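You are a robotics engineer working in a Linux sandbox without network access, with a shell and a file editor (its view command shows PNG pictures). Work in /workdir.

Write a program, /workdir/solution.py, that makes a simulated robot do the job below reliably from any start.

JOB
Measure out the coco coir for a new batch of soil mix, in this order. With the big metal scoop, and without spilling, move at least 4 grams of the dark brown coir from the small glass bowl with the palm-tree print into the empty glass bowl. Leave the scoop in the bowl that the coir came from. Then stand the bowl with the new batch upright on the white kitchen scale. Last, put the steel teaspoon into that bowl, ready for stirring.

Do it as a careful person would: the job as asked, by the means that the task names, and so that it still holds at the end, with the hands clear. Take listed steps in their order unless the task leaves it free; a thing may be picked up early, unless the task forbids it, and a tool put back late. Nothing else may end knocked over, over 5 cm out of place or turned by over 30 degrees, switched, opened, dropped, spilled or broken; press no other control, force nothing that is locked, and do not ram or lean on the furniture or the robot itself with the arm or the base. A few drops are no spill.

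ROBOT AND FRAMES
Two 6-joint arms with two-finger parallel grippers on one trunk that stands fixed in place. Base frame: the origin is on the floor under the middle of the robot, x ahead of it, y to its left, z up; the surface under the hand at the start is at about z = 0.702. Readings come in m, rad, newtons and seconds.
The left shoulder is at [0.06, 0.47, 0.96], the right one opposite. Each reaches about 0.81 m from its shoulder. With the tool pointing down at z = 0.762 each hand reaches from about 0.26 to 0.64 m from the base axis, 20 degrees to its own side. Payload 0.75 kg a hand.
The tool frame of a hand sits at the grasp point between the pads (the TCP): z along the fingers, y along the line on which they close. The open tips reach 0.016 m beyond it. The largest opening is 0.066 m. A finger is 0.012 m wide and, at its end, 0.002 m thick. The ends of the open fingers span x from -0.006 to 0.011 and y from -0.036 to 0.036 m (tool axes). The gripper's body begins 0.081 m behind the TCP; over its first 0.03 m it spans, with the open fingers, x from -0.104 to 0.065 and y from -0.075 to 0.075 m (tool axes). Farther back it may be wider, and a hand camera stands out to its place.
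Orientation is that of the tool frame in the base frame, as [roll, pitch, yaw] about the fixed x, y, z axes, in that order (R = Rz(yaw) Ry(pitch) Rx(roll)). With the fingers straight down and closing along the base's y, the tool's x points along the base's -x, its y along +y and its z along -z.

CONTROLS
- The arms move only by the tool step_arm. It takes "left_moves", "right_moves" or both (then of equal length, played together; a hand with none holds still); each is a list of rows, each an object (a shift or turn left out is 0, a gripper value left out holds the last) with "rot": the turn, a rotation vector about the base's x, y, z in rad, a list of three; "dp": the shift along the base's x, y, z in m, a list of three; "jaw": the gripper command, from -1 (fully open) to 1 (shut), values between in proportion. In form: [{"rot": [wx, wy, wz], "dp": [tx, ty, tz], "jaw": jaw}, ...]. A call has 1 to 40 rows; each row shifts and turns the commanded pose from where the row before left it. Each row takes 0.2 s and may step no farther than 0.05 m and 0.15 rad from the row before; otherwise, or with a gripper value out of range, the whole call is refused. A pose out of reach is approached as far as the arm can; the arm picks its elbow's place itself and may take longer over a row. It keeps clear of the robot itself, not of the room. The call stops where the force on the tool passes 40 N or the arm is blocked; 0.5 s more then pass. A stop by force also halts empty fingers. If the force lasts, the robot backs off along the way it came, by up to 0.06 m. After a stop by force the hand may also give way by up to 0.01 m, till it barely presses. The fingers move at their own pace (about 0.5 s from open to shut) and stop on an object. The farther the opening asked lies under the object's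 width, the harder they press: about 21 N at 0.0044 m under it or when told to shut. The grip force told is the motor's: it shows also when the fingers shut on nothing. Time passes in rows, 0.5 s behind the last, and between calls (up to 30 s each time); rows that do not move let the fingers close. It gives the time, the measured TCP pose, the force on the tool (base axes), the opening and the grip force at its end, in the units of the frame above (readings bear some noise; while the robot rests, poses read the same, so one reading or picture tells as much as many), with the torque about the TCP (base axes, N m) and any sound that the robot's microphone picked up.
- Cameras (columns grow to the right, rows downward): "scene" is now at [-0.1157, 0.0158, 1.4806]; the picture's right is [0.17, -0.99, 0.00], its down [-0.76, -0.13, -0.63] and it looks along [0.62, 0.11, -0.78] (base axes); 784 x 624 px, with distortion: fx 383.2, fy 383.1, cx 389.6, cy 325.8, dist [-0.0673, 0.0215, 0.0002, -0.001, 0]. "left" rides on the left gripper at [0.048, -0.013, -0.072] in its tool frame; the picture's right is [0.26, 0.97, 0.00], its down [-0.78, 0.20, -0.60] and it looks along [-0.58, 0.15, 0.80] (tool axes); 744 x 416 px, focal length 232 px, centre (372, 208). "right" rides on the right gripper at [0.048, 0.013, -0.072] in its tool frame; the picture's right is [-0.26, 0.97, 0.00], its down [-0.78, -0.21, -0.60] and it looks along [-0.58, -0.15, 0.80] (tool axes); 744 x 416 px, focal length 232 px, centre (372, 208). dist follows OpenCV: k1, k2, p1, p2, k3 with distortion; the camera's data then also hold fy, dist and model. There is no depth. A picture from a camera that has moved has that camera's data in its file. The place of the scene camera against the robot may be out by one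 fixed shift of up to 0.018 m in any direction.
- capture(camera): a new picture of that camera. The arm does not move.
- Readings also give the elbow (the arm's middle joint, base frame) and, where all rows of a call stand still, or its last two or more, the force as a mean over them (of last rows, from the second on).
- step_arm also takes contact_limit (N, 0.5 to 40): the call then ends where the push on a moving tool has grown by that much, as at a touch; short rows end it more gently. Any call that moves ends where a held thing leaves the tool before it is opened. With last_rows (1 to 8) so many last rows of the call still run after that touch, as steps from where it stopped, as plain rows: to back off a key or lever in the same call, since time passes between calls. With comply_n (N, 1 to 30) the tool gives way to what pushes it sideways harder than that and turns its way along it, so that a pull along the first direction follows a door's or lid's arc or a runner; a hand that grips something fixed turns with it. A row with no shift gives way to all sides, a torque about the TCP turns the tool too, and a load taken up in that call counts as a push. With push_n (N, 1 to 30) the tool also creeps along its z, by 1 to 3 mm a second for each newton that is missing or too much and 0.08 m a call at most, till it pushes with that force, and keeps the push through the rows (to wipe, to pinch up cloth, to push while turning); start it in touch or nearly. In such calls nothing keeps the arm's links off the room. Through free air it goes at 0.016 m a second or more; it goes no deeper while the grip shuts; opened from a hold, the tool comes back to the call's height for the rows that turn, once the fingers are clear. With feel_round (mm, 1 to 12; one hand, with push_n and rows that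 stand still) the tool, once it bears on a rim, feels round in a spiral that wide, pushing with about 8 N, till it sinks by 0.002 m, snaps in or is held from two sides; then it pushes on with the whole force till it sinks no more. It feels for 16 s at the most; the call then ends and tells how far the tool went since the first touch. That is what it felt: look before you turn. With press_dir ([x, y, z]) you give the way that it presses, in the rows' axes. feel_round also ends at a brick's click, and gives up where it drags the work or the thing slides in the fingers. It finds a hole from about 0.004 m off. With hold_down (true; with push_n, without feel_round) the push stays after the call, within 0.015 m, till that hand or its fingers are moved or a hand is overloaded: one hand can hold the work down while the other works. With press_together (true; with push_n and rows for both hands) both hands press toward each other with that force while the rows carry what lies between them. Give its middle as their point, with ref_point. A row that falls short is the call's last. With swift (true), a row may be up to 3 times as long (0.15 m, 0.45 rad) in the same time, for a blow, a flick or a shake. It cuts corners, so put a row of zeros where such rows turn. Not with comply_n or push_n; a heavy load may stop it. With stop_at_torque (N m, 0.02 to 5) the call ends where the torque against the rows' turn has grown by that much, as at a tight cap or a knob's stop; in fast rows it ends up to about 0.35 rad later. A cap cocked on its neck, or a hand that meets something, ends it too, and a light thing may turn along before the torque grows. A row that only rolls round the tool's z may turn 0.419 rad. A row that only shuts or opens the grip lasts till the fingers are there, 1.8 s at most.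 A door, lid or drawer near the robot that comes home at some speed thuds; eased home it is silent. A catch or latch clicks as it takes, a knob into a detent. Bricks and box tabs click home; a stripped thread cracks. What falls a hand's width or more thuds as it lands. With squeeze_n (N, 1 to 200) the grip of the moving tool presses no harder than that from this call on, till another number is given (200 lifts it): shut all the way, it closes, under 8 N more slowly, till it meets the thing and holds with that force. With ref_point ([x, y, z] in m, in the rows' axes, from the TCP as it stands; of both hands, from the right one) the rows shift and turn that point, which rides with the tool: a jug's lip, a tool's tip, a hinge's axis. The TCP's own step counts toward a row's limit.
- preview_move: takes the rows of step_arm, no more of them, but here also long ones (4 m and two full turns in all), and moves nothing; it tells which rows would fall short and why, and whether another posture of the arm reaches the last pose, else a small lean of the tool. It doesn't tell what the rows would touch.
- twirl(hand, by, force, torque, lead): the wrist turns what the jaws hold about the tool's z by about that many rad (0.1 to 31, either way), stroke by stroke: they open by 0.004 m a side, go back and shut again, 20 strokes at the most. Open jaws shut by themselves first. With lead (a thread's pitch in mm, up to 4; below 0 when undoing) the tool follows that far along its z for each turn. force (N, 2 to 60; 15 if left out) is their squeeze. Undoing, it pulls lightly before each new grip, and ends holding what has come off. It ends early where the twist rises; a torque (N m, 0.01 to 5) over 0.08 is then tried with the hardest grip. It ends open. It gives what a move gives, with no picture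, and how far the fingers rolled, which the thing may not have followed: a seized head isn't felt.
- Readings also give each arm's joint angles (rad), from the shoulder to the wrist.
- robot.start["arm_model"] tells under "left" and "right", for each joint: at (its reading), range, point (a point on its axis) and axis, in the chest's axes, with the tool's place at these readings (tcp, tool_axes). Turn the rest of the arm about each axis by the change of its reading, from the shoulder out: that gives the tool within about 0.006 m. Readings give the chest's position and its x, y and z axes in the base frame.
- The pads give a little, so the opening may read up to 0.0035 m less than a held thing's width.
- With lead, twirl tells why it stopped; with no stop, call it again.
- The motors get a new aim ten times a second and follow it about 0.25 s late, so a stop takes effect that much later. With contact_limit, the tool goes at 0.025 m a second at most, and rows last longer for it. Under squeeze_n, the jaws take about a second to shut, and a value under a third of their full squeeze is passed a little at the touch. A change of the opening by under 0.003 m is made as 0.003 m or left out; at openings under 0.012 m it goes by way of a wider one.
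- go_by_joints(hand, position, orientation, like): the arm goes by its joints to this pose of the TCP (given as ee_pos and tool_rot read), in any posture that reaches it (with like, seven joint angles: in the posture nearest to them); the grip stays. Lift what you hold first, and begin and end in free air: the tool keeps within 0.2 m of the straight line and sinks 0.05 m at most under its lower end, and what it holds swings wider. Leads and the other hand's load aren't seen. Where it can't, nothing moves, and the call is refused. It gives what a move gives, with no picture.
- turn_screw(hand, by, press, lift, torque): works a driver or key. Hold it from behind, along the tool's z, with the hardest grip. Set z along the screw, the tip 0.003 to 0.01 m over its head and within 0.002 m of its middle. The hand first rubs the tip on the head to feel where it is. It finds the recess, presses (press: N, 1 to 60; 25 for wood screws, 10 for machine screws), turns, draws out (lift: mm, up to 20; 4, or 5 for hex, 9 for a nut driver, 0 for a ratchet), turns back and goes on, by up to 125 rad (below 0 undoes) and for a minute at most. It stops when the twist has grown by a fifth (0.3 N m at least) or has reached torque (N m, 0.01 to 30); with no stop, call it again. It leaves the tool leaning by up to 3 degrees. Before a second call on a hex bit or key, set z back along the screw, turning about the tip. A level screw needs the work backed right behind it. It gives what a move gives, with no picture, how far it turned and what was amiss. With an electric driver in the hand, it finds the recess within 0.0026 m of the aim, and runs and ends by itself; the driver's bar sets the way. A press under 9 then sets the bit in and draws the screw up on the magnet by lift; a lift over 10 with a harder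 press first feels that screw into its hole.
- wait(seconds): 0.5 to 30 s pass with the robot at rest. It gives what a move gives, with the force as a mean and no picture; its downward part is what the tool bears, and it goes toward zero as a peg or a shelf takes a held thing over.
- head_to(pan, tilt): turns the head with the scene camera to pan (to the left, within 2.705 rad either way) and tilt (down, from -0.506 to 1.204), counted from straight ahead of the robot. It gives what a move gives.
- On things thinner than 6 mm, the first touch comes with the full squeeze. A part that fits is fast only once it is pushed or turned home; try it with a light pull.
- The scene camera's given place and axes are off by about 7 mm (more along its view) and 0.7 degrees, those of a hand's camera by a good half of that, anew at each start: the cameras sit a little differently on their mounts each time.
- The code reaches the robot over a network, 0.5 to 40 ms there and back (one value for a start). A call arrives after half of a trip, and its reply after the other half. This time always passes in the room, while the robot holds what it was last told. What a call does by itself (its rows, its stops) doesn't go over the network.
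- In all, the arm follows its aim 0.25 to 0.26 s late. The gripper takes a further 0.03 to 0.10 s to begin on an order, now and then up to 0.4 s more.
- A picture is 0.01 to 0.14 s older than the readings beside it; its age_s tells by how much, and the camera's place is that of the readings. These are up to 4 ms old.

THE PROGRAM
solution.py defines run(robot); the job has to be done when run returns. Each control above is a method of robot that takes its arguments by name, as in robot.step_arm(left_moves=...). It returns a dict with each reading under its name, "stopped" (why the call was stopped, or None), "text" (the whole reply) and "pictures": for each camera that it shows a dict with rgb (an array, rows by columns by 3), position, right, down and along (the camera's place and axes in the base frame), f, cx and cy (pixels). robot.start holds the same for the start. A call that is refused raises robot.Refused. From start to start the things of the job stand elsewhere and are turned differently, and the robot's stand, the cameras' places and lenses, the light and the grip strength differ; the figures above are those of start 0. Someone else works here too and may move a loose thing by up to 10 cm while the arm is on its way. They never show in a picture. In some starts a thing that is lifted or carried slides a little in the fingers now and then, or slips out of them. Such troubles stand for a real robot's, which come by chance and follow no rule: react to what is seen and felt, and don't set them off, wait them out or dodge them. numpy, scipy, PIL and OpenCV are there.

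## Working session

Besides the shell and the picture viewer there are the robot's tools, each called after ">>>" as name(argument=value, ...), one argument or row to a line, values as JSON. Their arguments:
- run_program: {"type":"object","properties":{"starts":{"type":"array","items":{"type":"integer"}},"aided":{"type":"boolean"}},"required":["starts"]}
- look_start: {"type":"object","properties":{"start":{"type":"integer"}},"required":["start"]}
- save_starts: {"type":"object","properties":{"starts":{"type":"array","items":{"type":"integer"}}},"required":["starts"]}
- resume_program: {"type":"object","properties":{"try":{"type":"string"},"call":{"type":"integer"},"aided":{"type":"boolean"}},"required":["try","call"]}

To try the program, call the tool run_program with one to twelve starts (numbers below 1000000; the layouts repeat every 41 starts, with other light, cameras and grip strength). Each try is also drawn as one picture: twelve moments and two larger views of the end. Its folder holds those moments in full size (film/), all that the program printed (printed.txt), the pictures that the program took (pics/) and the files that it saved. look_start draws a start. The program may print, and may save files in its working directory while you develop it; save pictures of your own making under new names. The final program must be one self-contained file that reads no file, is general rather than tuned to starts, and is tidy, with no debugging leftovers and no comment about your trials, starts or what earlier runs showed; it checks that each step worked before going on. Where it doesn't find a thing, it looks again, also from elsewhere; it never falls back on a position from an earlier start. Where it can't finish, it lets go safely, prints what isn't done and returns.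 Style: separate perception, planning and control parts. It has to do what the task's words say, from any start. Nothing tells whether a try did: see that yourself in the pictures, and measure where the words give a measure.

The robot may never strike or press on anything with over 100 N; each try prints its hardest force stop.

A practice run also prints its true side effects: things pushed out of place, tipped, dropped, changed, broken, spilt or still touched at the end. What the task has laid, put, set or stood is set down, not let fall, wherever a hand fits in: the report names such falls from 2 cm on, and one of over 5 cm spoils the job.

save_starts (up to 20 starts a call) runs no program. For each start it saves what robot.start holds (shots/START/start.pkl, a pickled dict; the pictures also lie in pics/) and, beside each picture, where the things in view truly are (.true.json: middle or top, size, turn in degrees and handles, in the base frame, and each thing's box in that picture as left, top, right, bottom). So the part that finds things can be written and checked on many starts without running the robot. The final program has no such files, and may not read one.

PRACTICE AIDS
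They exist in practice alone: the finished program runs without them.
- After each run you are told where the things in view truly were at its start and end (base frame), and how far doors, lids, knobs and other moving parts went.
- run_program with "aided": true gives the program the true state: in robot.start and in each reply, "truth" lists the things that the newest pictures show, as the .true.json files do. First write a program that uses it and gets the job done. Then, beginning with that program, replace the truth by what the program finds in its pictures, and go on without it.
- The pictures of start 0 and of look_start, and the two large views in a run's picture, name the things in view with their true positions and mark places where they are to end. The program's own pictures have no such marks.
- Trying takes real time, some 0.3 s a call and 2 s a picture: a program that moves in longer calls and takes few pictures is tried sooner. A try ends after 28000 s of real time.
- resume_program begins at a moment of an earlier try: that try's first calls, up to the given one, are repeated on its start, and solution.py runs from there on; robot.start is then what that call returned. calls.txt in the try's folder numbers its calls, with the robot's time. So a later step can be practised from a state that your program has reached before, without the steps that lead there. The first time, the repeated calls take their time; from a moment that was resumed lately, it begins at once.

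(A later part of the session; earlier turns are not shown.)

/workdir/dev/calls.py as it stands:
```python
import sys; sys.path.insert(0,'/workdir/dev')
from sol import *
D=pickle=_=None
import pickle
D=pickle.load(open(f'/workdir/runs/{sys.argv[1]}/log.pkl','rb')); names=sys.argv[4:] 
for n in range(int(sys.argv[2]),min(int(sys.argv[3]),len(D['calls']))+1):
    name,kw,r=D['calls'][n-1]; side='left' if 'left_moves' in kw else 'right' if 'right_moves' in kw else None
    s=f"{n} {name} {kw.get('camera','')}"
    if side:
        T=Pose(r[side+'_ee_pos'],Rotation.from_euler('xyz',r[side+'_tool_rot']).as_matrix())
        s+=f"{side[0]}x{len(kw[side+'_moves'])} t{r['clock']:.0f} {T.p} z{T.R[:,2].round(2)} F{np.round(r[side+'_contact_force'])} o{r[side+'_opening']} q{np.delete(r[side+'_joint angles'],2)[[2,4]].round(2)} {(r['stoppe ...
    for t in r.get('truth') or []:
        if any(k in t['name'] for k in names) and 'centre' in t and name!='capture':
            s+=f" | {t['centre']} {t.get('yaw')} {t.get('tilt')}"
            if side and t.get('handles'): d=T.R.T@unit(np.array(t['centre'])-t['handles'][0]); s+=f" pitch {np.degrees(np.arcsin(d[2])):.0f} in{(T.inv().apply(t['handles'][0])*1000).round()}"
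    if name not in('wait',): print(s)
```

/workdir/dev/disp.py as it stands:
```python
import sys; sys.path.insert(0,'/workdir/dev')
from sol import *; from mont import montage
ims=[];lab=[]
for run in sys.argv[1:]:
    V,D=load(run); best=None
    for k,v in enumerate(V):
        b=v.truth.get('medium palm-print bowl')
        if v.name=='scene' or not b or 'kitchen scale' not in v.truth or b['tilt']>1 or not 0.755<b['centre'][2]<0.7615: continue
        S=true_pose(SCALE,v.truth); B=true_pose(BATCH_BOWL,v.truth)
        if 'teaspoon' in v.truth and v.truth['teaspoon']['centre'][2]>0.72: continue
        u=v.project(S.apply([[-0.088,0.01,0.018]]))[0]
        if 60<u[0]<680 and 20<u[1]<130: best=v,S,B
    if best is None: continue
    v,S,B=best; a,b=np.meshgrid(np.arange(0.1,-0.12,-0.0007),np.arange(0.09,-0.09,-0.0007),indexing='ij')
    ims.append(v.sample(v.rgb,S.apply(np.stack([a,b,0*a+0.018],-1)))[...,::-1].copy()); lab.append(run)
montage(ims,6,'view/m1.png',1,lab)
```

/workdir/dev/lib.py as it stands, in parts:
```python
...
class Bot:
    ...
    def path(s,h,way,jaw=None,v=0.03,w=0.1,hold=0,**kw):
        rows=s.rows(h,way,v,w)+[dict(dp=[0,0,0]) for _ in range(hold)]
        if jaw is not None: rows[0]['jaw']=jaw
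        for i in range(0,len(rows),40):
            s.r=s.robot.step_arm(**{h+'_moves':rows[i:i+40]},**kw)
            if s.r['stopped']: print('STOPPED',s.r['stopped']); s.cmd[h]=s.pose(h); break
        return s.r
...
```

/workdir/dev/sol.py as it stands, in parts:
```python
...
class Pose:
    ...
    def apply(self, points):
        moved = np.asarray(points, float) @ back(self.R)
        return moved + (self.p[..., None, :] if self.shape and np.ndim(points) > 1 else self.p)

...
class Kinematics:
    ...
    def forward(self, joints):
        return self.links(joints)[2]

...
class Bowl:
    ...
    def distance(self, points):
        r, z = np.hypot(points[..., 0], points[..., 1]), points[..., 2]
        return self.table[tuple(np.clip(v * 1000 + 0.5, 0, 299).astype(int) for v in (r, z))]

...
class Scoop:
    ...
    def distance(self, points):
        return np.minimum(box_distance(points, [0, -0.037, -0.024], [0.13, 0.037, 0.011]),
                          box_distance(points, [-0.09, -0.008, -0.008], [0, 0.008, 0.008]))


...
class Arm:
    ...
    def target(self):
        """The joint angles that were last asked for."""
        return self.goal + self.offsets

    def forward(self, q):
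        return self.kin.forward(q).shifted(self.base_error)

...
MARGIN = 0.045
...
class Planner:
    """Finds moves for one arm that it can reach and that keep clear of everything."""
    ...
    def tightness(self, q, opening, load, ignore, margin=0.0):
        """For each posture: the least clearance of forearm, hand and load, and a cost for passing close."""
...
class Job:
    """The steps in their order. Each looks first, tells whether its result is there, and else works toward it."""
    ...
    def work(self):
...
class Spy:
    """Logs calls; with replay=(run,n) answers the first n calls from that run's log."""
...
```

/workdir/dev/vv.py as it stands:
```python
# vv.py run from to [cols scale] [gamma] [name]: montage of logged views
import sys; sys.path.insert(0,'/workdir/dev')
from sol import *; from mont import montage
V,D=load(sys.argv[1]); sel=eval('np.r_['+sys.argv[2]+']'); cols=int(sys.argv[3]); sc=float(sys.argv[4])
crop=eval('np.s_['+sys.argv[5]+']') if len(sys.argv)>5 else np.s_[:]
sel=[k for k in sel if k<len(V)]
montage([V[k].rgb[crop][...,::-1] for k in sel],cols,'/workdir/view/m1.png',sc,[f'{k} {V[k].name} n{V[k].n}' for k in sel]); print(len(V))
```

```bash
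cd /workdir; export OMP_NUM_THREADS=1 OPENBLAS_NUM_THREADS=1; for s in 40 1; do echo == $s; grep -v "inspect\|check_hold\|release" runs/017_start$s/out.txt | cut -c1-170 | head -48; done; for s in 34 29 22 7; do echo == $s; grep "MOVED\|held" runs/017_start$s/out.txt | cut -c1-150; done; python3 dev/disp.py 017_start{34,40,29,22,7}
```

```text
== 40
[0 v0 t0] survey
[54 v17 t84] fill
[61 v20 t98] take scoop
[61 v20 t98] grasp scoop
   MOVED 71 flour scoop [0.232, -0.257, 0.723] -122.0 -> [0.229, -0.255, 0.722] -121.0 tilt 5
   -> None right open 0.0046 hold z [ 0.     0.174 -0.985] err [-1.661  2.355 -1.192]
[77 v22 t120] fill
[85 v25 t129] take scoop
[85 v25 t129] grasp scoop
   MOVED 99 flour scoop [0.284, -0.416, 0.723] -59.0 -> [0.28, -0.418, 0.723] -59.0 tilt 14
   -> None right open 0.0151 hold z [ 0.342  0.    -0.94 ] err [-2.614 -3.102 -1.005]
[100 v27 t151] move_load
   MOVED 101 small nursery pot [0.445, -0.37, 0.744] -90.0 -> [0.468, -0.363, 0.744] -86.0 tilt 0
STOPPED 101 stopped in row 10 (right hand): the held thing left the tool; the commanded pose is now the measured one
   TROUBLE 101 the right arm stopped: stopped in row 10 (right hand): the held thing left the tool; the commanded pose is now the measured one
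   MOVED 102 flour scoop [0.378, -0.393, 0.723] -68.0 -> [0.376, -0.393, 0.723] -68.0 tilt 22
[102 v27 t156] fill
   MOVED 103 flour scoop [0.376, -0.393, 0.723] -68.0 -> [0.376, -0.394, 0.723] -68.0 tilt 21
[110 v30 t164] take scoop
[110 v30 t164] grasp scoop
   MOVED 120 flour scoop [0.376, -0.394, 0.723] -68.0 -> [0.368, -0.396, 0.723] -70.0 tilt 14
   -> None right open 0.0162 hold z [ 0.342  0.    -0.94 ] err [ 0.528  2.271 -0.306]
[121 v32 t178] move_load
   MOVED 122 flamingo tumbler [0.792, 0.103, 0.745] -90.0 -> [0.829, -0.21, 0.745] -90.0 tilt 0
   held scoop open 0.0162 F [ 5.  2. -5.] centre in tool [36.237 -5.313 13.941] tilt 21 z 0.768 believed tilt 10
   held scoop open 0.0162 F [-5. -4.  2.] centre in tool [35.156 -4.565 18.435] tilt 14 z 0.788 believed tilt 10
[160 v40 t273] fill
[160 v40 t273] grams_in_batch
   grams 5
[164 v42 t278] move_load
   held scoop open 0.0151 F [ 4.  1. -5.] centre in tool [39.548 -6.75  26.088] tilt 11 z 0.79 believed tilt 10
   MOVED 182 small palm-print bowl [0.41, -0.17, 0.738] -90.0 -> [0.41, -0.167, 0.738] -91.0 tilt 0
   held scoop open 0.0151 F [ 4.  2. -7.] centre in tool [38.977 -5.782 28.914] tilt 12 z 0.785 believed tilt 10
[204 v50 t374] fill
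[204 v50 t374] grams_in_batch
   grams 10
[208 v52 t379] leave_scoop
   held scoop open 0.0151 F [-4. -0.  1.] centre in tool [36.662 -5.274 29.803] tilt 13 z 0.775 believed tilt 10
   MOVED 226 flour scoop [0.392, -0.208, 0.788] -106.0 -> [0.39, -0.211, 0.788] -105.0 tilt 33
[227 v55 t415] leave_scoop
   MOVED 229 flour scoop [0.39, -0.211, 0.787] -105.0 -> [0.39, -0.211, 0.787] -105.0 tilt 34
[235 v58 t425] weigh
[243 v61 t437] grasp batch bowl
   -> None left open 0.0046 hold z [-0.104 -0.18  -0.978] err [-3.797 -0.633 -3.733]
   held batch bowl open 0.0041 F [-12.  15.  -2.] centre in tool [ -0.433 -67.418  57.069] tilt 8 z 0.709 believed tilt 0
   MOVED 265 flour scoop [0.39, -0.211, 0.787] -105.0 -> [0.39, -0.21, 0.787] -105.0 tilt 35
   held batch bowl open 0.0038 F [-10.   7.   1.] centre in tool [ -1.533 -67.006  56.207] tilt 8 z 0.71 believed tilt 0
   MOVED 276 medium palm-print bowl [0.289, 0.188, 0.763] -90.0 -> [0.288, 0.186, 0.76] -90.0 tilt 0
== 1
[0 v0 t0] survey
[54 v17 t84] fill
[61 v20 t98] take scoop
[61 v20 t98] grasp scoop
   MOVED 63 flour scoop [0.323, -0.315, 0.723] -129.0 -> [0.324, -0.261, 0.722] -130.0 tilt 3
   MOVED 64 flour scoop [0.324, -0.261, 0.722] -130.0 -> [0.323, -0.226, 0.722] -133.0 tilt 3
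   MOVED 65 flour scoop [0.323, -0.226, 0.722] -133.0 -> [0.324, -0.227, 0.723] -133.0 tilt 1
   MOVED 66 flour scoop [0.324, -0.227, 0.723] -133.0 -> [0.324, -0.227, 0.723] -133.0 tilt 0
   TROUBLE 69 the scoop isn't where it was
[70 v22 t112] fill
[78 v25 t120] take scoop
[78 v25 t120] grasp scoop
   MOVED 85 flour scoop [0.324, -0.227, 0.723] -133.0 -> [0.327, -0.228, 0.723] -135.0 tilt 15
   MOVED 86 flour scoop [0.327, -0.228, 0.723] -135.0 -> [0.325, -0.23, 0.725] -136.0 tilt 16
   MOVED 87 flour scoop [0.325, -0.23, 0.725] -136.0 -> [0.324, -0.23, 0.726] -136.0 tilt 17
   MOVED 88 flour scoop [0.324, -0.23, 0.726] -136.0 -> [0.327, -0.227, 0.723] -135.0 tilt 15
STOPPED 88 stopped in row 4 (right hand): the force on the tool passed its limit at 49 N (the readings are from after the stop); the commanded pose is now the measured on
   TROUBLE 88 the right arm stopped: stopped in row 4 (right hand): the force on the tool passed its limit at 49 N (the readings are from after the stop); the commanded p
   MOVED 89 flour scoop [0.327, -0.227, 0.723] -135.0 -> [0.328, -0.229, 0.723] -135.0 tilt 21
[89 v27 t136] fill
[97 v30 t144] take scoop
[97 v30 t144] grasp scoop
   MOVED 107 flour scoop [0.328, -0.229, 0.723] -135.0 -> [0.329, -0.228, 0.723] -135.0 tilt 25
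STOPPED 107 stopped in row 4 (right hand): the force on the tool passed its limit at 59 N (the readings are from after the stop); the commanded pose is now the measured o
   TROUBLE 107 the right arm stopped: stopped in row 4 (right hand): the force on the tool passed its limit at 59 N (the readings are from after the stop); the commanded 
   MOVED 108 flour scoop [0.329, -0.228, 0.723] -135.0 -> [0.328, -0.226, 0.723] -135.0 tilt 21
[108 v32 t158] fill
[116 v35 t167] take scoop
[116 v35 t167] grasp scoop
   MOVED 125 flour scoop [0.328, -0.226, 0.723] -135.0 -> [0.329, -0.226, 0.723] -136.0 tilt 25
STOPPED 125 stopped in row 4 (right hand): the force on the tool passed its limit at 62 N (the readings are from after the stop); the commanded pose is now the measured o
   TROUBLE 125 the right arm stopped: stopped in row 4 (right hand): the force on the tool passed its limit at 62 N (the readings are from after the stop); the commanded 
   MOVED 126 flour scoop [0.329, -0.226, 0.723] -136.0 -> [0.328, -0.225, 0.723] -137.0 tilt 21
[126 v37 t181] fill
[134 v40 t189] take scoop
[134 v40 t189] grasp scoop
   MOVED 143 flour scoop [0.328, -0.225, 0.723] -137.0 -> [0.328, -0.224, 0.723] -137.0 tilt 26
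STOPPED 143 stopped in row 4 (right hand): the force on the tool passed its limit at 64 N (the readings are from after the stop); the commanded pose is now the measured o
   TROUBLE 143 the right arm stopped: stopped in row 4 (right hand): the force on the tool passed its limit at 64 N (the readings are from after the stop); the commanded 
   MOVED 144 flour scoop [0.328, -0.224, 0.723] -137.0 -> [0.327, -0.223, 0.723] -137.0 tilt 21
[144 v42 t204] fill
[152 v45 t212] take scoop
[152 v45 t212] grasp scoop
   MOVED 161 flour scoop [0.327, -0.223, 0.723] -137.0 -> [0.328, -0.223, 0.723] -138.0 tilt 25
STOPPED 161 stopped in row 4 (right hand): the force on the tool passed its limit at 62 N (the readings are from after the stop); the commanded pose is now the measured o
   TROUBLE 161 the right arm stopped: stopped in row 4 (right hand): the force on the tool passed its limit at 62 N (the readings are from after the stop); the commanded 
   MOVED 162 flour scoop [0.328, -0.223, 0.723] -138.0 -> [0.327, -0.222, 0.723] -138.0 tilt 21
[162 v47 t226] fill
== 34
   MOVED 74 flour scoop [0.354, -0.181, 0.723] 104.0 -> [0.353, -0.181, 0.723] 104.0 tilt 21
   MOVED 96 flour scoop [0.353, -0.181, 0.723] 104.0 -> [0.35, -0.182, 0.724] 106.0 tilt 29
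   held scoop open 0.0156 F [ 4. 13. -6.] centre in tool [41.415 -4.073  5.845] tilt 34 z 0.758 believed tilt 10
   held scoop open 0.0156 F [-4. -9.  1.] centre in tool [44.887 -8.735  6.94 ] tilt 34 z 0.768 believed tilt 10
   held scoop open 0.0156 F [-3. -9.  1.] centre in tool [41.802 -3.673  5.631] tilt 33 z 0.759 believed tilt 10
   held scoop open 0.0156 F [-4. -8.  2.] centre in tool [45.05  -8.287  6.095] tilt 34 z 0.768 believed tilt 10
   held scoop open 0.0156 F [ 4.  8. -6.] centre in tool [42.314 -5.026  6.357] tilt 33 z 0.761 believed tilt 10
   MOVED 196 flour scoop [0.417, -0.059, 0.789] 162.0 -> [0.415, -0.058, 0.787] 160.0 tilt 37
   MOVED 197 flour scoop [0.415, -0.058, 0.787] 160.0 -> [0.414, -0.061, 0.787] 163.0 tilt 38
   MOVED 225 medium palm-print bowl [0.37, 0.1, 0.742] -90.0 -> [0.362, 0.105, 0.745] -99.0 tilt 3
   held batch bowl open 0.0027 F [  2.  -2. -11.] centre in tool [ 10.173 -68.906  48.223] tilt 6 z 0.727 believed tilt 0
   held batch bowl open 0.0027 F [ 1. -1.  3.] centre in tool [ 11.318 -70.544  49.284] tilt 6 z 0.726 believed tilt 0
   MOVED 257 flour scoop [0.415, -0.061, 0.787] 163.0 -> [0.415, -0.061, 0.787] 163.0 tilt 39
   MOVED 274 teaspoon [0.582, 0.116, 0.709] -81.0 -> [0.579, 0.114, 0.709] -67.0 tilt 1
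   held teaspoon open 0.006 F [-2.  1.  2.] centre in tool [-2.361 -1.607 24.028] tilt 38 z 0.811 believed tilt 38
   MOVED 289 medium palm-print bowl [0.325, 0.296, 0.76] -100.0 -> [0.324, 0.296, 0.761] -100.0 tilt 1
   MOVED 290 medium palm-print bowl [0.324, 0.296, 0.761] -100.0 -> [0.325, 0.296, 0.76] -99.0 tilt 0
   MOVED 290 teaspoon [0.29, 0.313, 0.771] -31.0 -> [0.299, 0.31, 0.768] -32.0 tilt 39
== 29
   MOVED 75 flour scoop [0.351, -0.263, 0.723] 105.0 -> [0.351, -0.263, 0.723] 105.0 tilt 21
   MOVED 97 flour scoop [0.351, -0.263, 0.723] 105.0 -> [0.35, -0.264, 0.723] 106.0 tilt 23
   held scoop open 0.0162 F [ 6.  1. -8.] centre in tool [-28.842   4.689  28.352] tilt 22 z 0.771 believed tilt 10
   MOVED 113 small palm-print bowl [0.51, -0.17, 0.738] -90.0 -> [0.511, -0.161, 0.738] -94.0 tilt 0
   held scoop open 0.0155 F [-7. -4.  2.] centre in tool [-26.975   6.934  32.979] tilt 15 z 0.796 believed tilt 10
   held scoop open 0.0122 F [ 6.  1. -9.] centre in tool [-32.622   4.114  32.536] tilt 31 z 0.778 believed tilt 10
   MOVED 156 small palm-print bowl [0.511, -0.161, 0.738] -94.0 -> [0.513, -0.145, 0.738] -97.0 tilt 0
   held scoop open 0.0105 F [ 0.  1. -7.] centre in tool [-36.927   4.973  28.316] tilt 44 z 0.797 believed tilt 11
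   held scoop open 0.0105 F [ 7.  1. -8.] centre in tool [-37.557   3.554  28.715] tilt 45 z 0.781 believed tilt 10
   held scoop open 0.0105 F [-5. -0.  3.] centre in tool [-37.351   3.648  28.615] tilt 45 z 0.782 believed tilt 10
   MOVED 206 small palm-print bowl [0.513, -0.145, 0.738] -97.0 -> [0.514, -0.13, 0.738] -100.0 tilt 0
   MOVED 207 flour scoop [0.498, -0.168, 0.791] -107.0 -> [0.497, -0.174, 0.786] -105.0 tilt 44
   MOVED 209 flour scoop [0.497, -0.174, 0.786] -105.0 -> [0.497, -0.174, 0.786] -105.0 tilt 45
   MOVED 235 medium palm-print bowl [0.42, 0.0, 0.742] -90.0 -> [0.411, 0.002, 0.744] -98.0 tilt 2
   held batch bowl open 0.0025 F [-9.  9. -4.] centre in tool [ 12.094 -63.097  50.378] tilt 5 z 0.726 believed tilt 0
   held batch bowl open 0.0025 F [-10.   5.   1.] centre in tool [ 15.001 -63.849  49.787] tilt 5 z 0.729 believed tilt 0
   MOVED 252 flour scoop [0.497, -0.174, 0.786] -105.0 -> [0.497, -0.174, 0.786] -105.0 tilt 44
   MOVED 265 flamingo tumbler [0.929, -0.21, 0.745] -90.0 -> [0.892, 0.103, 0.745] -90.0 tilt 0
   MOVED 269 flamingo tumbler [0.892, 0.103, 0.745] -90.0 -> [0.929, -0.21, 0.745] -90.0 tilt 0
   MOVED 270 flamingo tumbler [0.929, -0.21, 0.745] -90.0 -> [0.892, 0.103, 0.745] -90.0 tilt 0
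   MOVED 271 flamingo tumbler [0.929, -0.21, 0.745] -90.0 -> [0.892, 0.103, 0.745] -90.0 tilt 0
   MOVED 272 flamingo tumbler [0.929, -0.21, 0.745] -90.0 -> [0.892, 0.103, 0.745] -90.0 tilt 0
   MOVED 273 flamingo tumbler [0.929, -0.21, 0.745] -90.0 -> [0.892, 0.103, 0.745] -90.0 tilt 0
   MOVED 286 flamingo tumbler [0.892, 0.103, 0.745] -90.0 -> [0.929, -0.21, 0.745] -90.0 tilt 0
   MOVED 287 flamingo tumbler [0.892, 0.103, 0.745] -90.0 -> [0.929, -0.21, 0.745] -90.0 tilt 0
   MOVED 288 flamingo tumbler [0.892, 0.103, 0.745] -90.0 -> [0.929, -0.21, 0.745] -90.0 tilt 0
   MOVED 289 flamingo tumbler [0.892, 0.103, 0.745] -90.0 -> [0.929, -0.21, 0.745] -90.0 tilt 0
   MOVED 303 flamingo tumbler [0.892, 0.103, 0.745] -90.0 -> [0.929, -0.21, 0.745] -90.0 tilt 0
   MOVED 304 flamingo tumbler [0.892, 0.103, 0.745] -90.0 -> [0.929, -0.21, 0.745] -90.0 tilt 0
   MOVED 305 flamingo tumbler [0.892, 0.103, 0.745] -90.0 -> [0.929, -0.21, 0.745] -90.0 tilt 0
   MOVED 306 flamingo tumbler [0.892, 0.103, 0.745] -90.0 -> [0.929, -0.21, 0.745] -90.0 tilt 0
   MOVED 320 flamingo tumbler [0.892, 0.103, 0.745] -90.0 -> [0.929, -0.21, 0.745] -90.0 tilt 0
   MOVED 321 flamingo tumbler [0.929, -0.21, 0.745] -90.0 -> [0.892, 0.103, 0.745] -90.0 tilt 0
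   MOVED 322 flamingo tumbler [0.929, -0.21, 0.745] -90.0 -> [0.892, 0.103, 0.745] -90.0 tilt 0
   MOVED 323 flamingo tumbler [0.929, -0.21, 0.745] -90.0 -> [0.892, 0.103, 0.745] -90.0 tilt 0
   MOVED 324 flamingo tumbler [0.929, -0.21, 0.745] -90.0 -> [0.892, 0.103, 0.745] -90.0 tilt 0
   MOVED 337 flamingo tumbler [0.892, 0.103, 0.745] -90.0 -> [0.929, -0.21, 0.745] -90.0 tilt 0
   MOVED 338 flamingo tumbler [0.892, 0.103, 0.745] -90.0 -> [0.929, -0.21, 0.745] -90.0 tilt 0
   MOVED 339 flamingo tumbler [0.892, 0.103, 0.745] -90.0 -> [0.929, -0.21, 0.745] -90.0 tilt 0
   MOVED 340 flamingo tumbler [0.892, 0.103, 0.745] -90.0 -> [0.929, -0.21, 0.745] -90.0 tilt 0
   MOVED 354 flamingo tumbler [0.892, 0.103, 0.745] -90.0 -> [0.929, -0.21, 0.745] -90.0 tilt 0
   MOVED 355 flamingo tumbler [0.892, 0.103, 0.745] -90.0 -> [0.929, -0.21, 0.745] -90.0 tilt 0
   MOVED 356 flamingo tumbler [0.929, -0.21, 0.745] -90.0 -> [0.892, 0.103, 0.745] -90.0 tilt 0
   MOVED 357 flamingo tumbler [0.929, -0.21, 0.745] -90.0 -> [0.892, 0.103, 0.745] -90.0 tilt 0
   MOVED 358 flamingo tumbler [0.929, -0.21, 0.745] -90.0 -> [0.892, 0.103, 0.745] -90.0 tilt 0
== 22
   MOVED 73 flour scoop [0.309, -0.177, 0.723] 78.0 -> [0.309, -0.177, 0.723] 78.0 tilt 2
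   held scoop open 0.0148 F [12. 20. -6.] centre in tool [40.859 -0.158  3.014] tilt 15 z 0.78 believed tilt 10
   held scoop open 0.0148 F [ 7. 14. -4.] centre in tool [38.778 -2.406  1.914] tilt 15 z 0.783 believed tilt 9
   held scoop open 0.0141 F [ -7. -13.   1.] centre in tool [40.595 -1.261  4.79 ] tilt 11 z 0.788 believed tilt 10
   held scoop open 0.0137 F [ 1.  1. -5.] centre in tool [38.733 -2.195  4.434] tilt 11 z 0.797 believed tilt 10
   held scoop open 0.0137 F [-4. -7. -1.] centre in tool [39.6   -1.003  5.005] tilt 9 z 0.791 believed tilt 10
   MOVED 183 flour scoop [0.47, -0.005, 0.788] 152.0 -> [0.467, -0.007, 0.787] 155.0 tilt 35
   MOVED 184 flour scoop [0.467, -0.007, 0.787] 155.0 -> [0.467, -0.008, 0.787] 155.0 tilt 36
   MOVED 185 flour scoop [0.467, -0.008, 0.787] 155.0 -> [0.467, -0.008, 0.787] 156.0 tilt 37
   MOVED 214 flour scoop [0.467, -0.008, 0.787] 156.0 -> [0.467, -0.008, 0.787] 156.0 tilt 38
   MOVED 215 medium palm-print bowl [0.42, 0.15, 0.742] -90.0 -> [0.417, 0.15, 0.743] -93.0 tilt 1
   held batch bowl open 0.0034 F [-14.   7.  -2.] centre in tool [  6.122 -69.453  49.655] tilt 5 z 0.731 believed tilt 0
   held batch bowl open 0.0034 F [-11.   1.  -0.] centre in tool [  5.683 -68.739  49.921] tilt 6 z 0.733 believed tilt 0
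   MOVED 247 flour scoop [0.467, -0.008, 0.787] 156.0 -> [0.467, -0.008, 0.787] 156.0 tilt 39
   MOVED 259 teaspoon [0.622, 0.16, 0.709] 56.0 -> [0.629, 0.156, 0.715] 23.0 tilt 86
   held teaspoon open 0.0019 F [ 7. -3. -4.] centre in tool [-10.928   0.783  18.413] tilt 93 z 0.817 believed tilt 38
   MOVED 273 teaspoon [0.362, 0.359, 0.777] -33.0 -> [0.371, 0.348, 0.76] -48.0 tilt 71
   MOVED 274 teaspoon [0.371, 0.348, 0.76] -48.0 -> [0.371, 0.347, 0.76] -48.0 tilt 70
== 7
   held scoop open 0.0143 F [ 1.  2. -5.] centre in tool [-31.357  -0.542   6.156] tilt 13 z 0.786 believed tilt 10
   held scoop open 0.0143 F [ 5. 10. -8.] centre in tool [-26.911   1.011  15.261] tilt 14 z 0.778 believed tilt 10
   held scoop open 0.0138 F [ 8. 12. -6.] centre in tool [-29.845   0.285  14.58 ] tilt 18 z 0.767 believed tilt 10
   held scoop open 0.0135 F [ -3. -10.   1.] centre in tool [-30.125   0.76   10.224] tilt 16 z 0.796 believed tilt 10
   held scoop open 0.0133 F [ 8. 10. -6.] centre in tool [-31.526   0.087   9.61 ] tilt 16 z 0.788 believed tilt 10
   MOVED 177 flour scoop [0.469, -0.095, 0.788] 153.0 -> [0.466, -0.094, 0.789] 153.0 tilt 38
   MOVED 178 flour scoop [0.466, -0.094, 0.789] 153.0 -> [0.467, -0.095, 0.789] 153.0 tilt 39
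   MOVED 188 flour scoop [0.467, -0.095, 0.789] 153.0 -> [0.467, -0.095, 0.789] 154.0 tilt 40
   MOVED 205 medium palm-print bowl [0.419, 0.051, 0.742] -91.0 -> [0.419, 0.05, 0.743] -92.0 tilt 1
   held batch bowl open 0.0025 F [  1.  -0. -12.] centre in tool [  2.035 -68.245  48.66 ] tilt 5 z 0.728 believed tilt 0
   MOVED 212 flour scoop [0.466, -0.095, 0.788] 154.0 -> [0.466, -0.095, 0.788] 154.0 tilt 41
   held batch bowl open 0.0025 F [-4.  2.  0.] centre in tool [  2.182 -68.005  48.945] tilt 5 z 0.728 believed tilt 0
   MOVED 224 medium palm-print bowl [0.386, 0.241, 0.761] -92.0 -> [0.387, 0.241, 0.76] -92.0 tilt 0
   MOVED 251 flour scoop [0.466, -0.096, 0.788] 154.0 -> [0.466, -0.096, 0.788] 154.0 tilt 42
   MOVED 254 teaspoon [0.61, 0.09, 0.709] -163.0 -> [0.611, 0.088, 0.713] -168.0 tilt 97
   MOVED 259 teaspoon [0.412, 0.044, 0.722] -156.0 -> [0.418, 0.03, 0.709] -147.0 tilt 13
   MOVED 260 flour scoop [0.466, -0.096, 0.788] 154.0 -> [0.466, -0.097, 0.788] 154.0 tilt 43
   MOVED 280 teaspoon [0.418, 0.03, 0.709] -147.0 -> [0.419, 0.029, 0.713] -140.0 tilt 86
   MOVED 281 flour scoop [0.466, -0.097, 0.788] 155.0 -> [0.466, -0.097, 0.788] 155.0 tilt 44
   held teaspoon open 0.0018 F [-1.  2.  2.] centre in tool [ 6.886  3.903 11.923] tilt 92 z 0.819 believed tilt 38
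   MOVED 297 teaspoon [0.374, 0.274, 0.782] -84.0 -> [0.383, 0.252, 0.759] -69.0 tilt 26
```

View /workdir/view/m1.png

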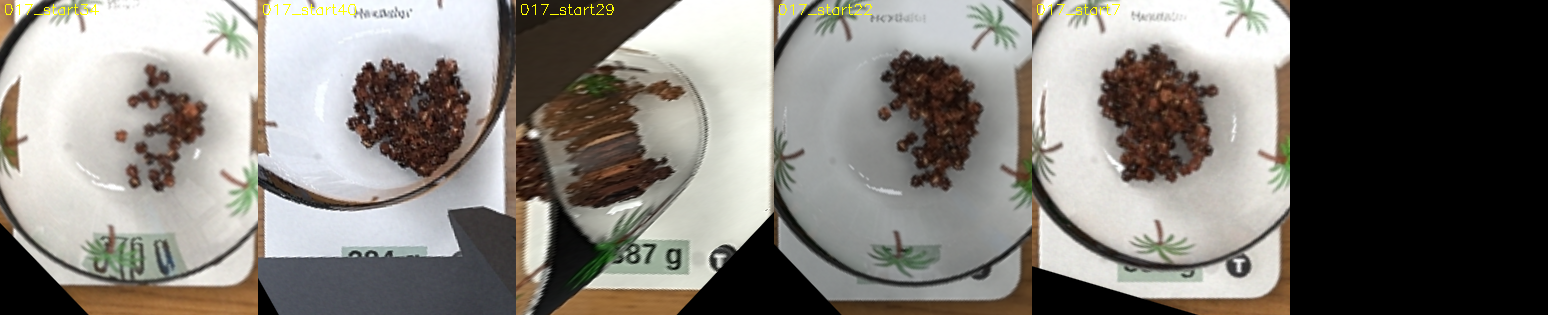

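```bash
cd /workdir; export OMP_NUM_THREADS=1 OPENBLAS_NUM_THREADS=1; python3 dev/calls.py 017_start1 79 89 scoop | cut -c1-200; python3 dev/calls.py 017_start1 100 107 scoop | cut -c1-200;  python3 dev/calls.py 017_start40 97 102 scoop | cut -c1-200; cat > dev/rp.py <<'E'
import sys; sys.path.insert(0,'/workdir/dev')
from sol import *; import sol
def replay(run,n,quiet=True):
    if quiet: sol.P=lambda *a:None
    spy=Spy(None,(run,n)); job=Job(spy)
    try: job.work()
    except EndOfLog as e: print(e)
    return job
E
cat > /tmp/r.py <<'E'
import sys; sys.path.insert(0,'/workdir/dev')
from rp import *
R=[]
f=Planner.route
def g(s,goal,load=None,ignore=()):
    r=f(s,goal,load,ignore); R.append((s,s.arm.target(),r,load,ignore)); return r
Planner.route=g
job=replay('017_start40',100)
s,q0,r,load,ig=R[-1]; r=[q0]+r; print(np.array(r))
d=np.concatenate([np.linspace(a,b,8) for a,b in zip(r,r[1:])]); c,t=s.tightness(d,0.015,load,ig,MARGIN); T=s.arm.forward(d)
print(np.c_[T.p,c,t,s.world.clutter.distance(T.apply(load[:,:3])).min(-1)])
E
python3 /tmp/r.py; python3 dev/vv.py 017_start1 25:27,30:32 2 0.8
```

```text
79 step_arm rx2 t122 [ 0.26  -0.187  0.87 ] z[ 0.29 -0.04 -0.96] F[ -4. -11.   0.] o0.0361 q[2.15 0.82]  | [0.324, -0.227, 0.723] -133.0 0 pitch 13 in[-16. -84. 146.]
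80 step_arm rx20 t127 [ 0.308 -0.251  0.779] z[ 0.    0.11 -0.99] F[2. 3. 6.] o0.0361 q[2.23 0.53]  | [0.324, -0.227, 0.723] -133.0 0 pitch 8 in[-41.  -0.  49.]
81 step_arm rx1 t128 [ 0.311 -0.249  0.775] z[ 0.    0.12 -0.99] F[-9. -6.  4.] o0.0361 q[2.22 0.52]  | [0.324, -0.227, 0.723] -133.0 0 pitch 8 in[-44.  -1.  45.]
83 capture right
84 capture scene
85 step_arm rx3 t131 [ 0.313 -0.247  0.753] z[ 0.01  0.12 -0.99] F[ 4. -1. 16.] o0.0361 q[2.22 0.44]  | [0.327, -0.228, 0.723] -135.0 15 pitch 9 in[-45.  -0.  22.]
86 step_arm rx1 t131 [ 0.31  -0.248  0.753] z[ 0.    0.11 -0.99] F[ 9.  3. 13.] o0.0361 q[2.22 0.45]  | [0.325, -0.23, 0.725] -136.0 16 pitch 3 in[-44.   0.  26.]
87 step_arm rx1 t132 [ 0.309 -0.249  0.752] z[-0.    0.11 -0.99] F[ 7.  2. 18.] o0.0361 q[2.23 0.45]  | [0.324, -0.23, 0.726] -136.0 17 pitch 0 in[-44.   0.  28.]
88 step_arm rx4 t133 [ 0.313 -0.246  0.753] z[ 0.01  0.13 -0.99] F[-3. -4.  5.] o0.0361 q[2.23 0.43] stopped in row | [0.327, -0.227, 0.723] -135.0 15 pitch 9 in[-44.  -1.  22.]
89 step_arm rx9 t136 [ 0.313 -0.244  0.85 ] z[-0.    0.13 -0.99] F[ -0.   0. -10.] o0.0361 q[2.17 0.76]  | [0.328, -0.229, 0.723] -135.0 21 pitch 9 in[-56.  12. 117.]
100 step_arm rx1 t151 [ 0.325 -0.254  0.774] z[-0.21  0.14 -0.97] F[ -3.  -3. -10.] o0.0361 q[2.06 0.78]  | [0.328, -0.229, 0.723] -135.0 21 pitch 1 in[-43.  -1.  51.]
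101 step_arm rx1 t152 [ 0.327 -0.251  0.778] z[-0.21  0.15 -0.97] F[ 5.  1. -8.] o0.0361 q[2.06 0.78]  | [0.328, -0.229, 0.723] -135.0 21 pitch 2 in[-47.   0.  54.]
102 step_arm rx1 t152 [ 0.325 -0.254  0.776] z[-0.21  0.15 -0.97] F[1. 1. 5.] o0.0361 q[2.07 0.78]  | [0.328, -0.229, 0.723] -135.0 21 pitch 1 in[-44.   0.  53.]
104 capture right
105 capture scene
106 step_arm rx3 t155 [ 0.319 -0.252  0.752] z[-0.21  0.15 -0.97] F[3. 1. 6.] o0.0361 q[2.09 0.7 ]  | [0.328, -0.229, 0.723] -135.0 21 pitch 1 in[-42.  -1.  28.]
107 step_arm rx4 t156 [ 0.32 -0.25  0.75] z[-0.2   0.15 -0.97] F[ 3. -2.  8.] o0.0361 q[2.09 0.69] stopped in row | [0.329, -0.228, 0.723] -135.0 25 pitch 1 in[-42.  -1.  26.]
97 step_arm rx1 t148 [ 0.304 -0.459  0.75 ] z[-0.04  0.41 -0.91] F[-9.  4.  7.] o0.0357 q[2.44 0.61]  | [0.284, -0.416, 0.723] -59.0 0 pitch 25 in[-26.   3.  15.]
98 step_arm rx4 t149 [ 0.306 -0.449  0.727] z[-0.03  0.41 -0.91] F[-8.  0.  8.] o0.0357 q[2.44 0.54]  | [0.284, -0.416, 0.723] -59.0 0 pitch 24 in[-24.   1.  -9.]
99 step_arm rx2 t150 [ 0.307 -0.45   0.726] z[-0.03  0.4  -0.91] F[-8.  1.  8.] o0.0151 q[2.43 0.54]  | [0.28, -0.418, 0.723] -59.0 14 pitch 24 in[-23.  -7. -10.]
100 step_arm rx3 t151 [ 0.311 -0.451  0.757] z[-0.03  0.4  -0.92] F[  3.  -0. -12.] o0.0145 q[2.43 0.62]  | [0.286, -0.419, 0.748] -60.0 22 pitch 38 in[-17.  -5. -18.]
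101 step_arm rx19 t155 [ 0.346 -0.37   0.887] z[ 0.07  0.44 -0.89] F[ 1. -0.  2.] o0.0 q[2.34 0.86] stopped in row | [0.378, -0.393, 0.723] -68.0 25 pitch 24 in[-148.   44.  112.]
102 step_arm rx2 t156 [ 0.346 -0.37   0.887] z[ 0.07  0.44 -0.89] F[ 1. -1.  1.] o0.036 q[2.34 0.86]  | [0.376, -0.393, 0.723] -68.0 22 pitch 25 in[-147.   44.  111.]
end of log
[[-0.218  0.352  2.443  0.712  0.587  0.135]
 [ 0.211 -0.264  2.301  0.581  0.935  1.733]
 [ 0.268  0.251  2.277  0.971  0.546  1.27 ]]
[[ 0.309 -0.451  0.754  0.032  0.378  0.083]
 [ 0.325 -0.435  0.78   0.054  0.     0.06 ]
 [ 0.336 -0.417  0.807  0.077  0.     0.047]
 [ 0.344 -0.398  0.836  0.071  0.     0.055]
 [ 0.347 -0.378  0.866  0.086  0.     0.076]
 [ 0.345 -0.358  0.896  0.114  0.     0.105]
 [ 0.338 -0.34   0.927  0.145  0.     0.124]
 [ 0.328 -0.322  0.957  0.161  0.     0.138]
 [ 0.328 -0.322  0.957  0.161  0.     0.138]
 [ 0.339 -0.314  0.941  0.158  0.     0.125]
 [ 0.349 -0.307  0.924  0.141  0.     0.113]
 [ 0.358 -0.301  0.905  0.12   0.     0.104]
 [ 0.366 -0.297  0.885  0.099  0.     0.098]
 [ 0.372 -0.294  0.863  0.076  0.     0.079]
 [ 0.377 -0.293  0.841  0.054  0.     0.059]
 [ 0.38  -0.293  0.817  0.03   0.952  0.043]]
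77
```

View /workdir/view/m1.png

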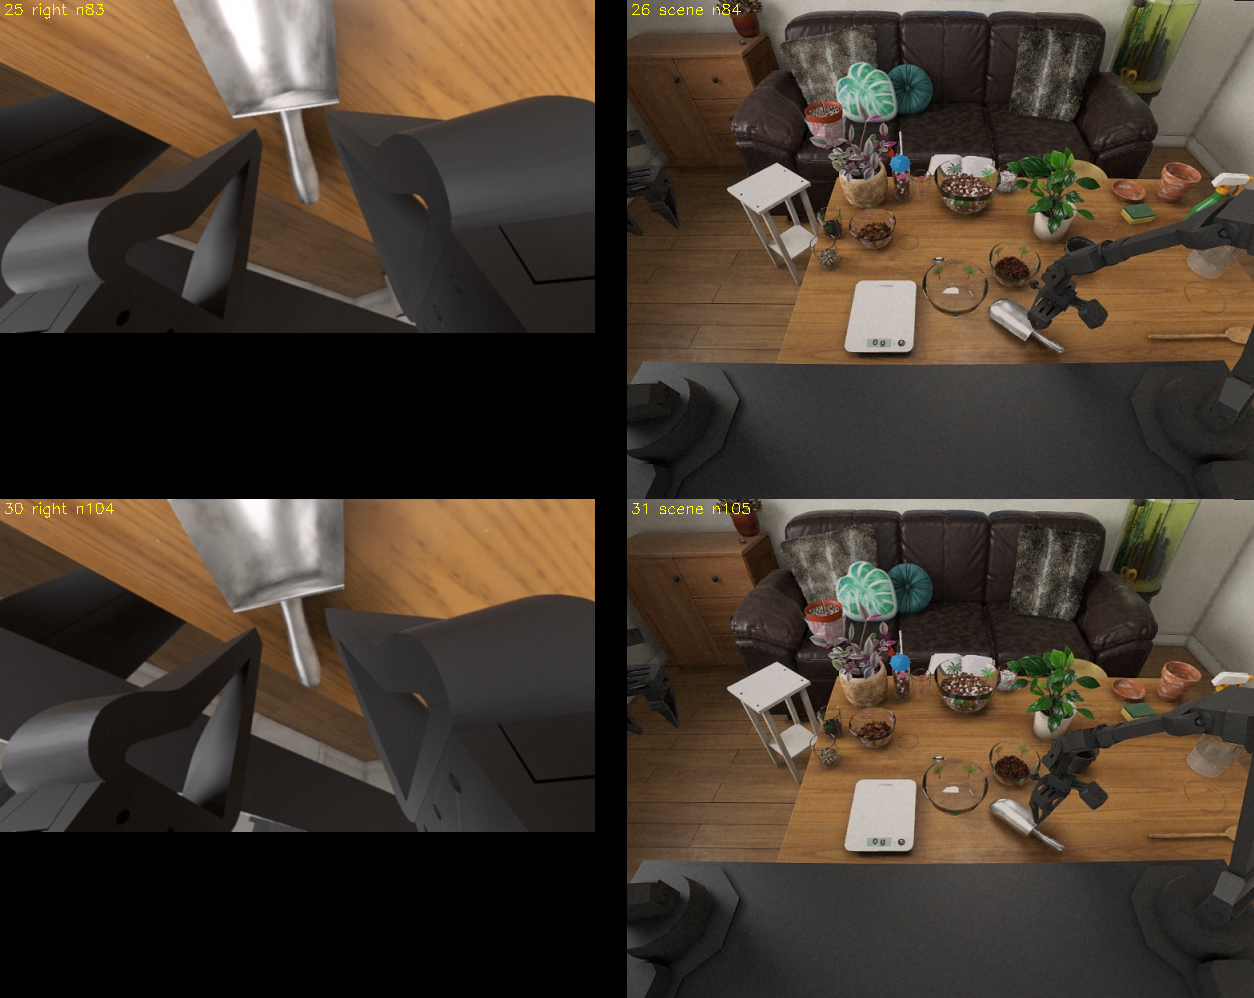

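```bash
cd /workdir; export OMP_NUM_THREADS=1 OPENBLAS_NUM_THREADS=1; python3 dev/vv.py 017_start29 0:17 4 0.52; cp view/m1.png view/m2.png;  python3 dev/vv.py 017_start34 17:41 4 0.52
```

```text
104
76
```

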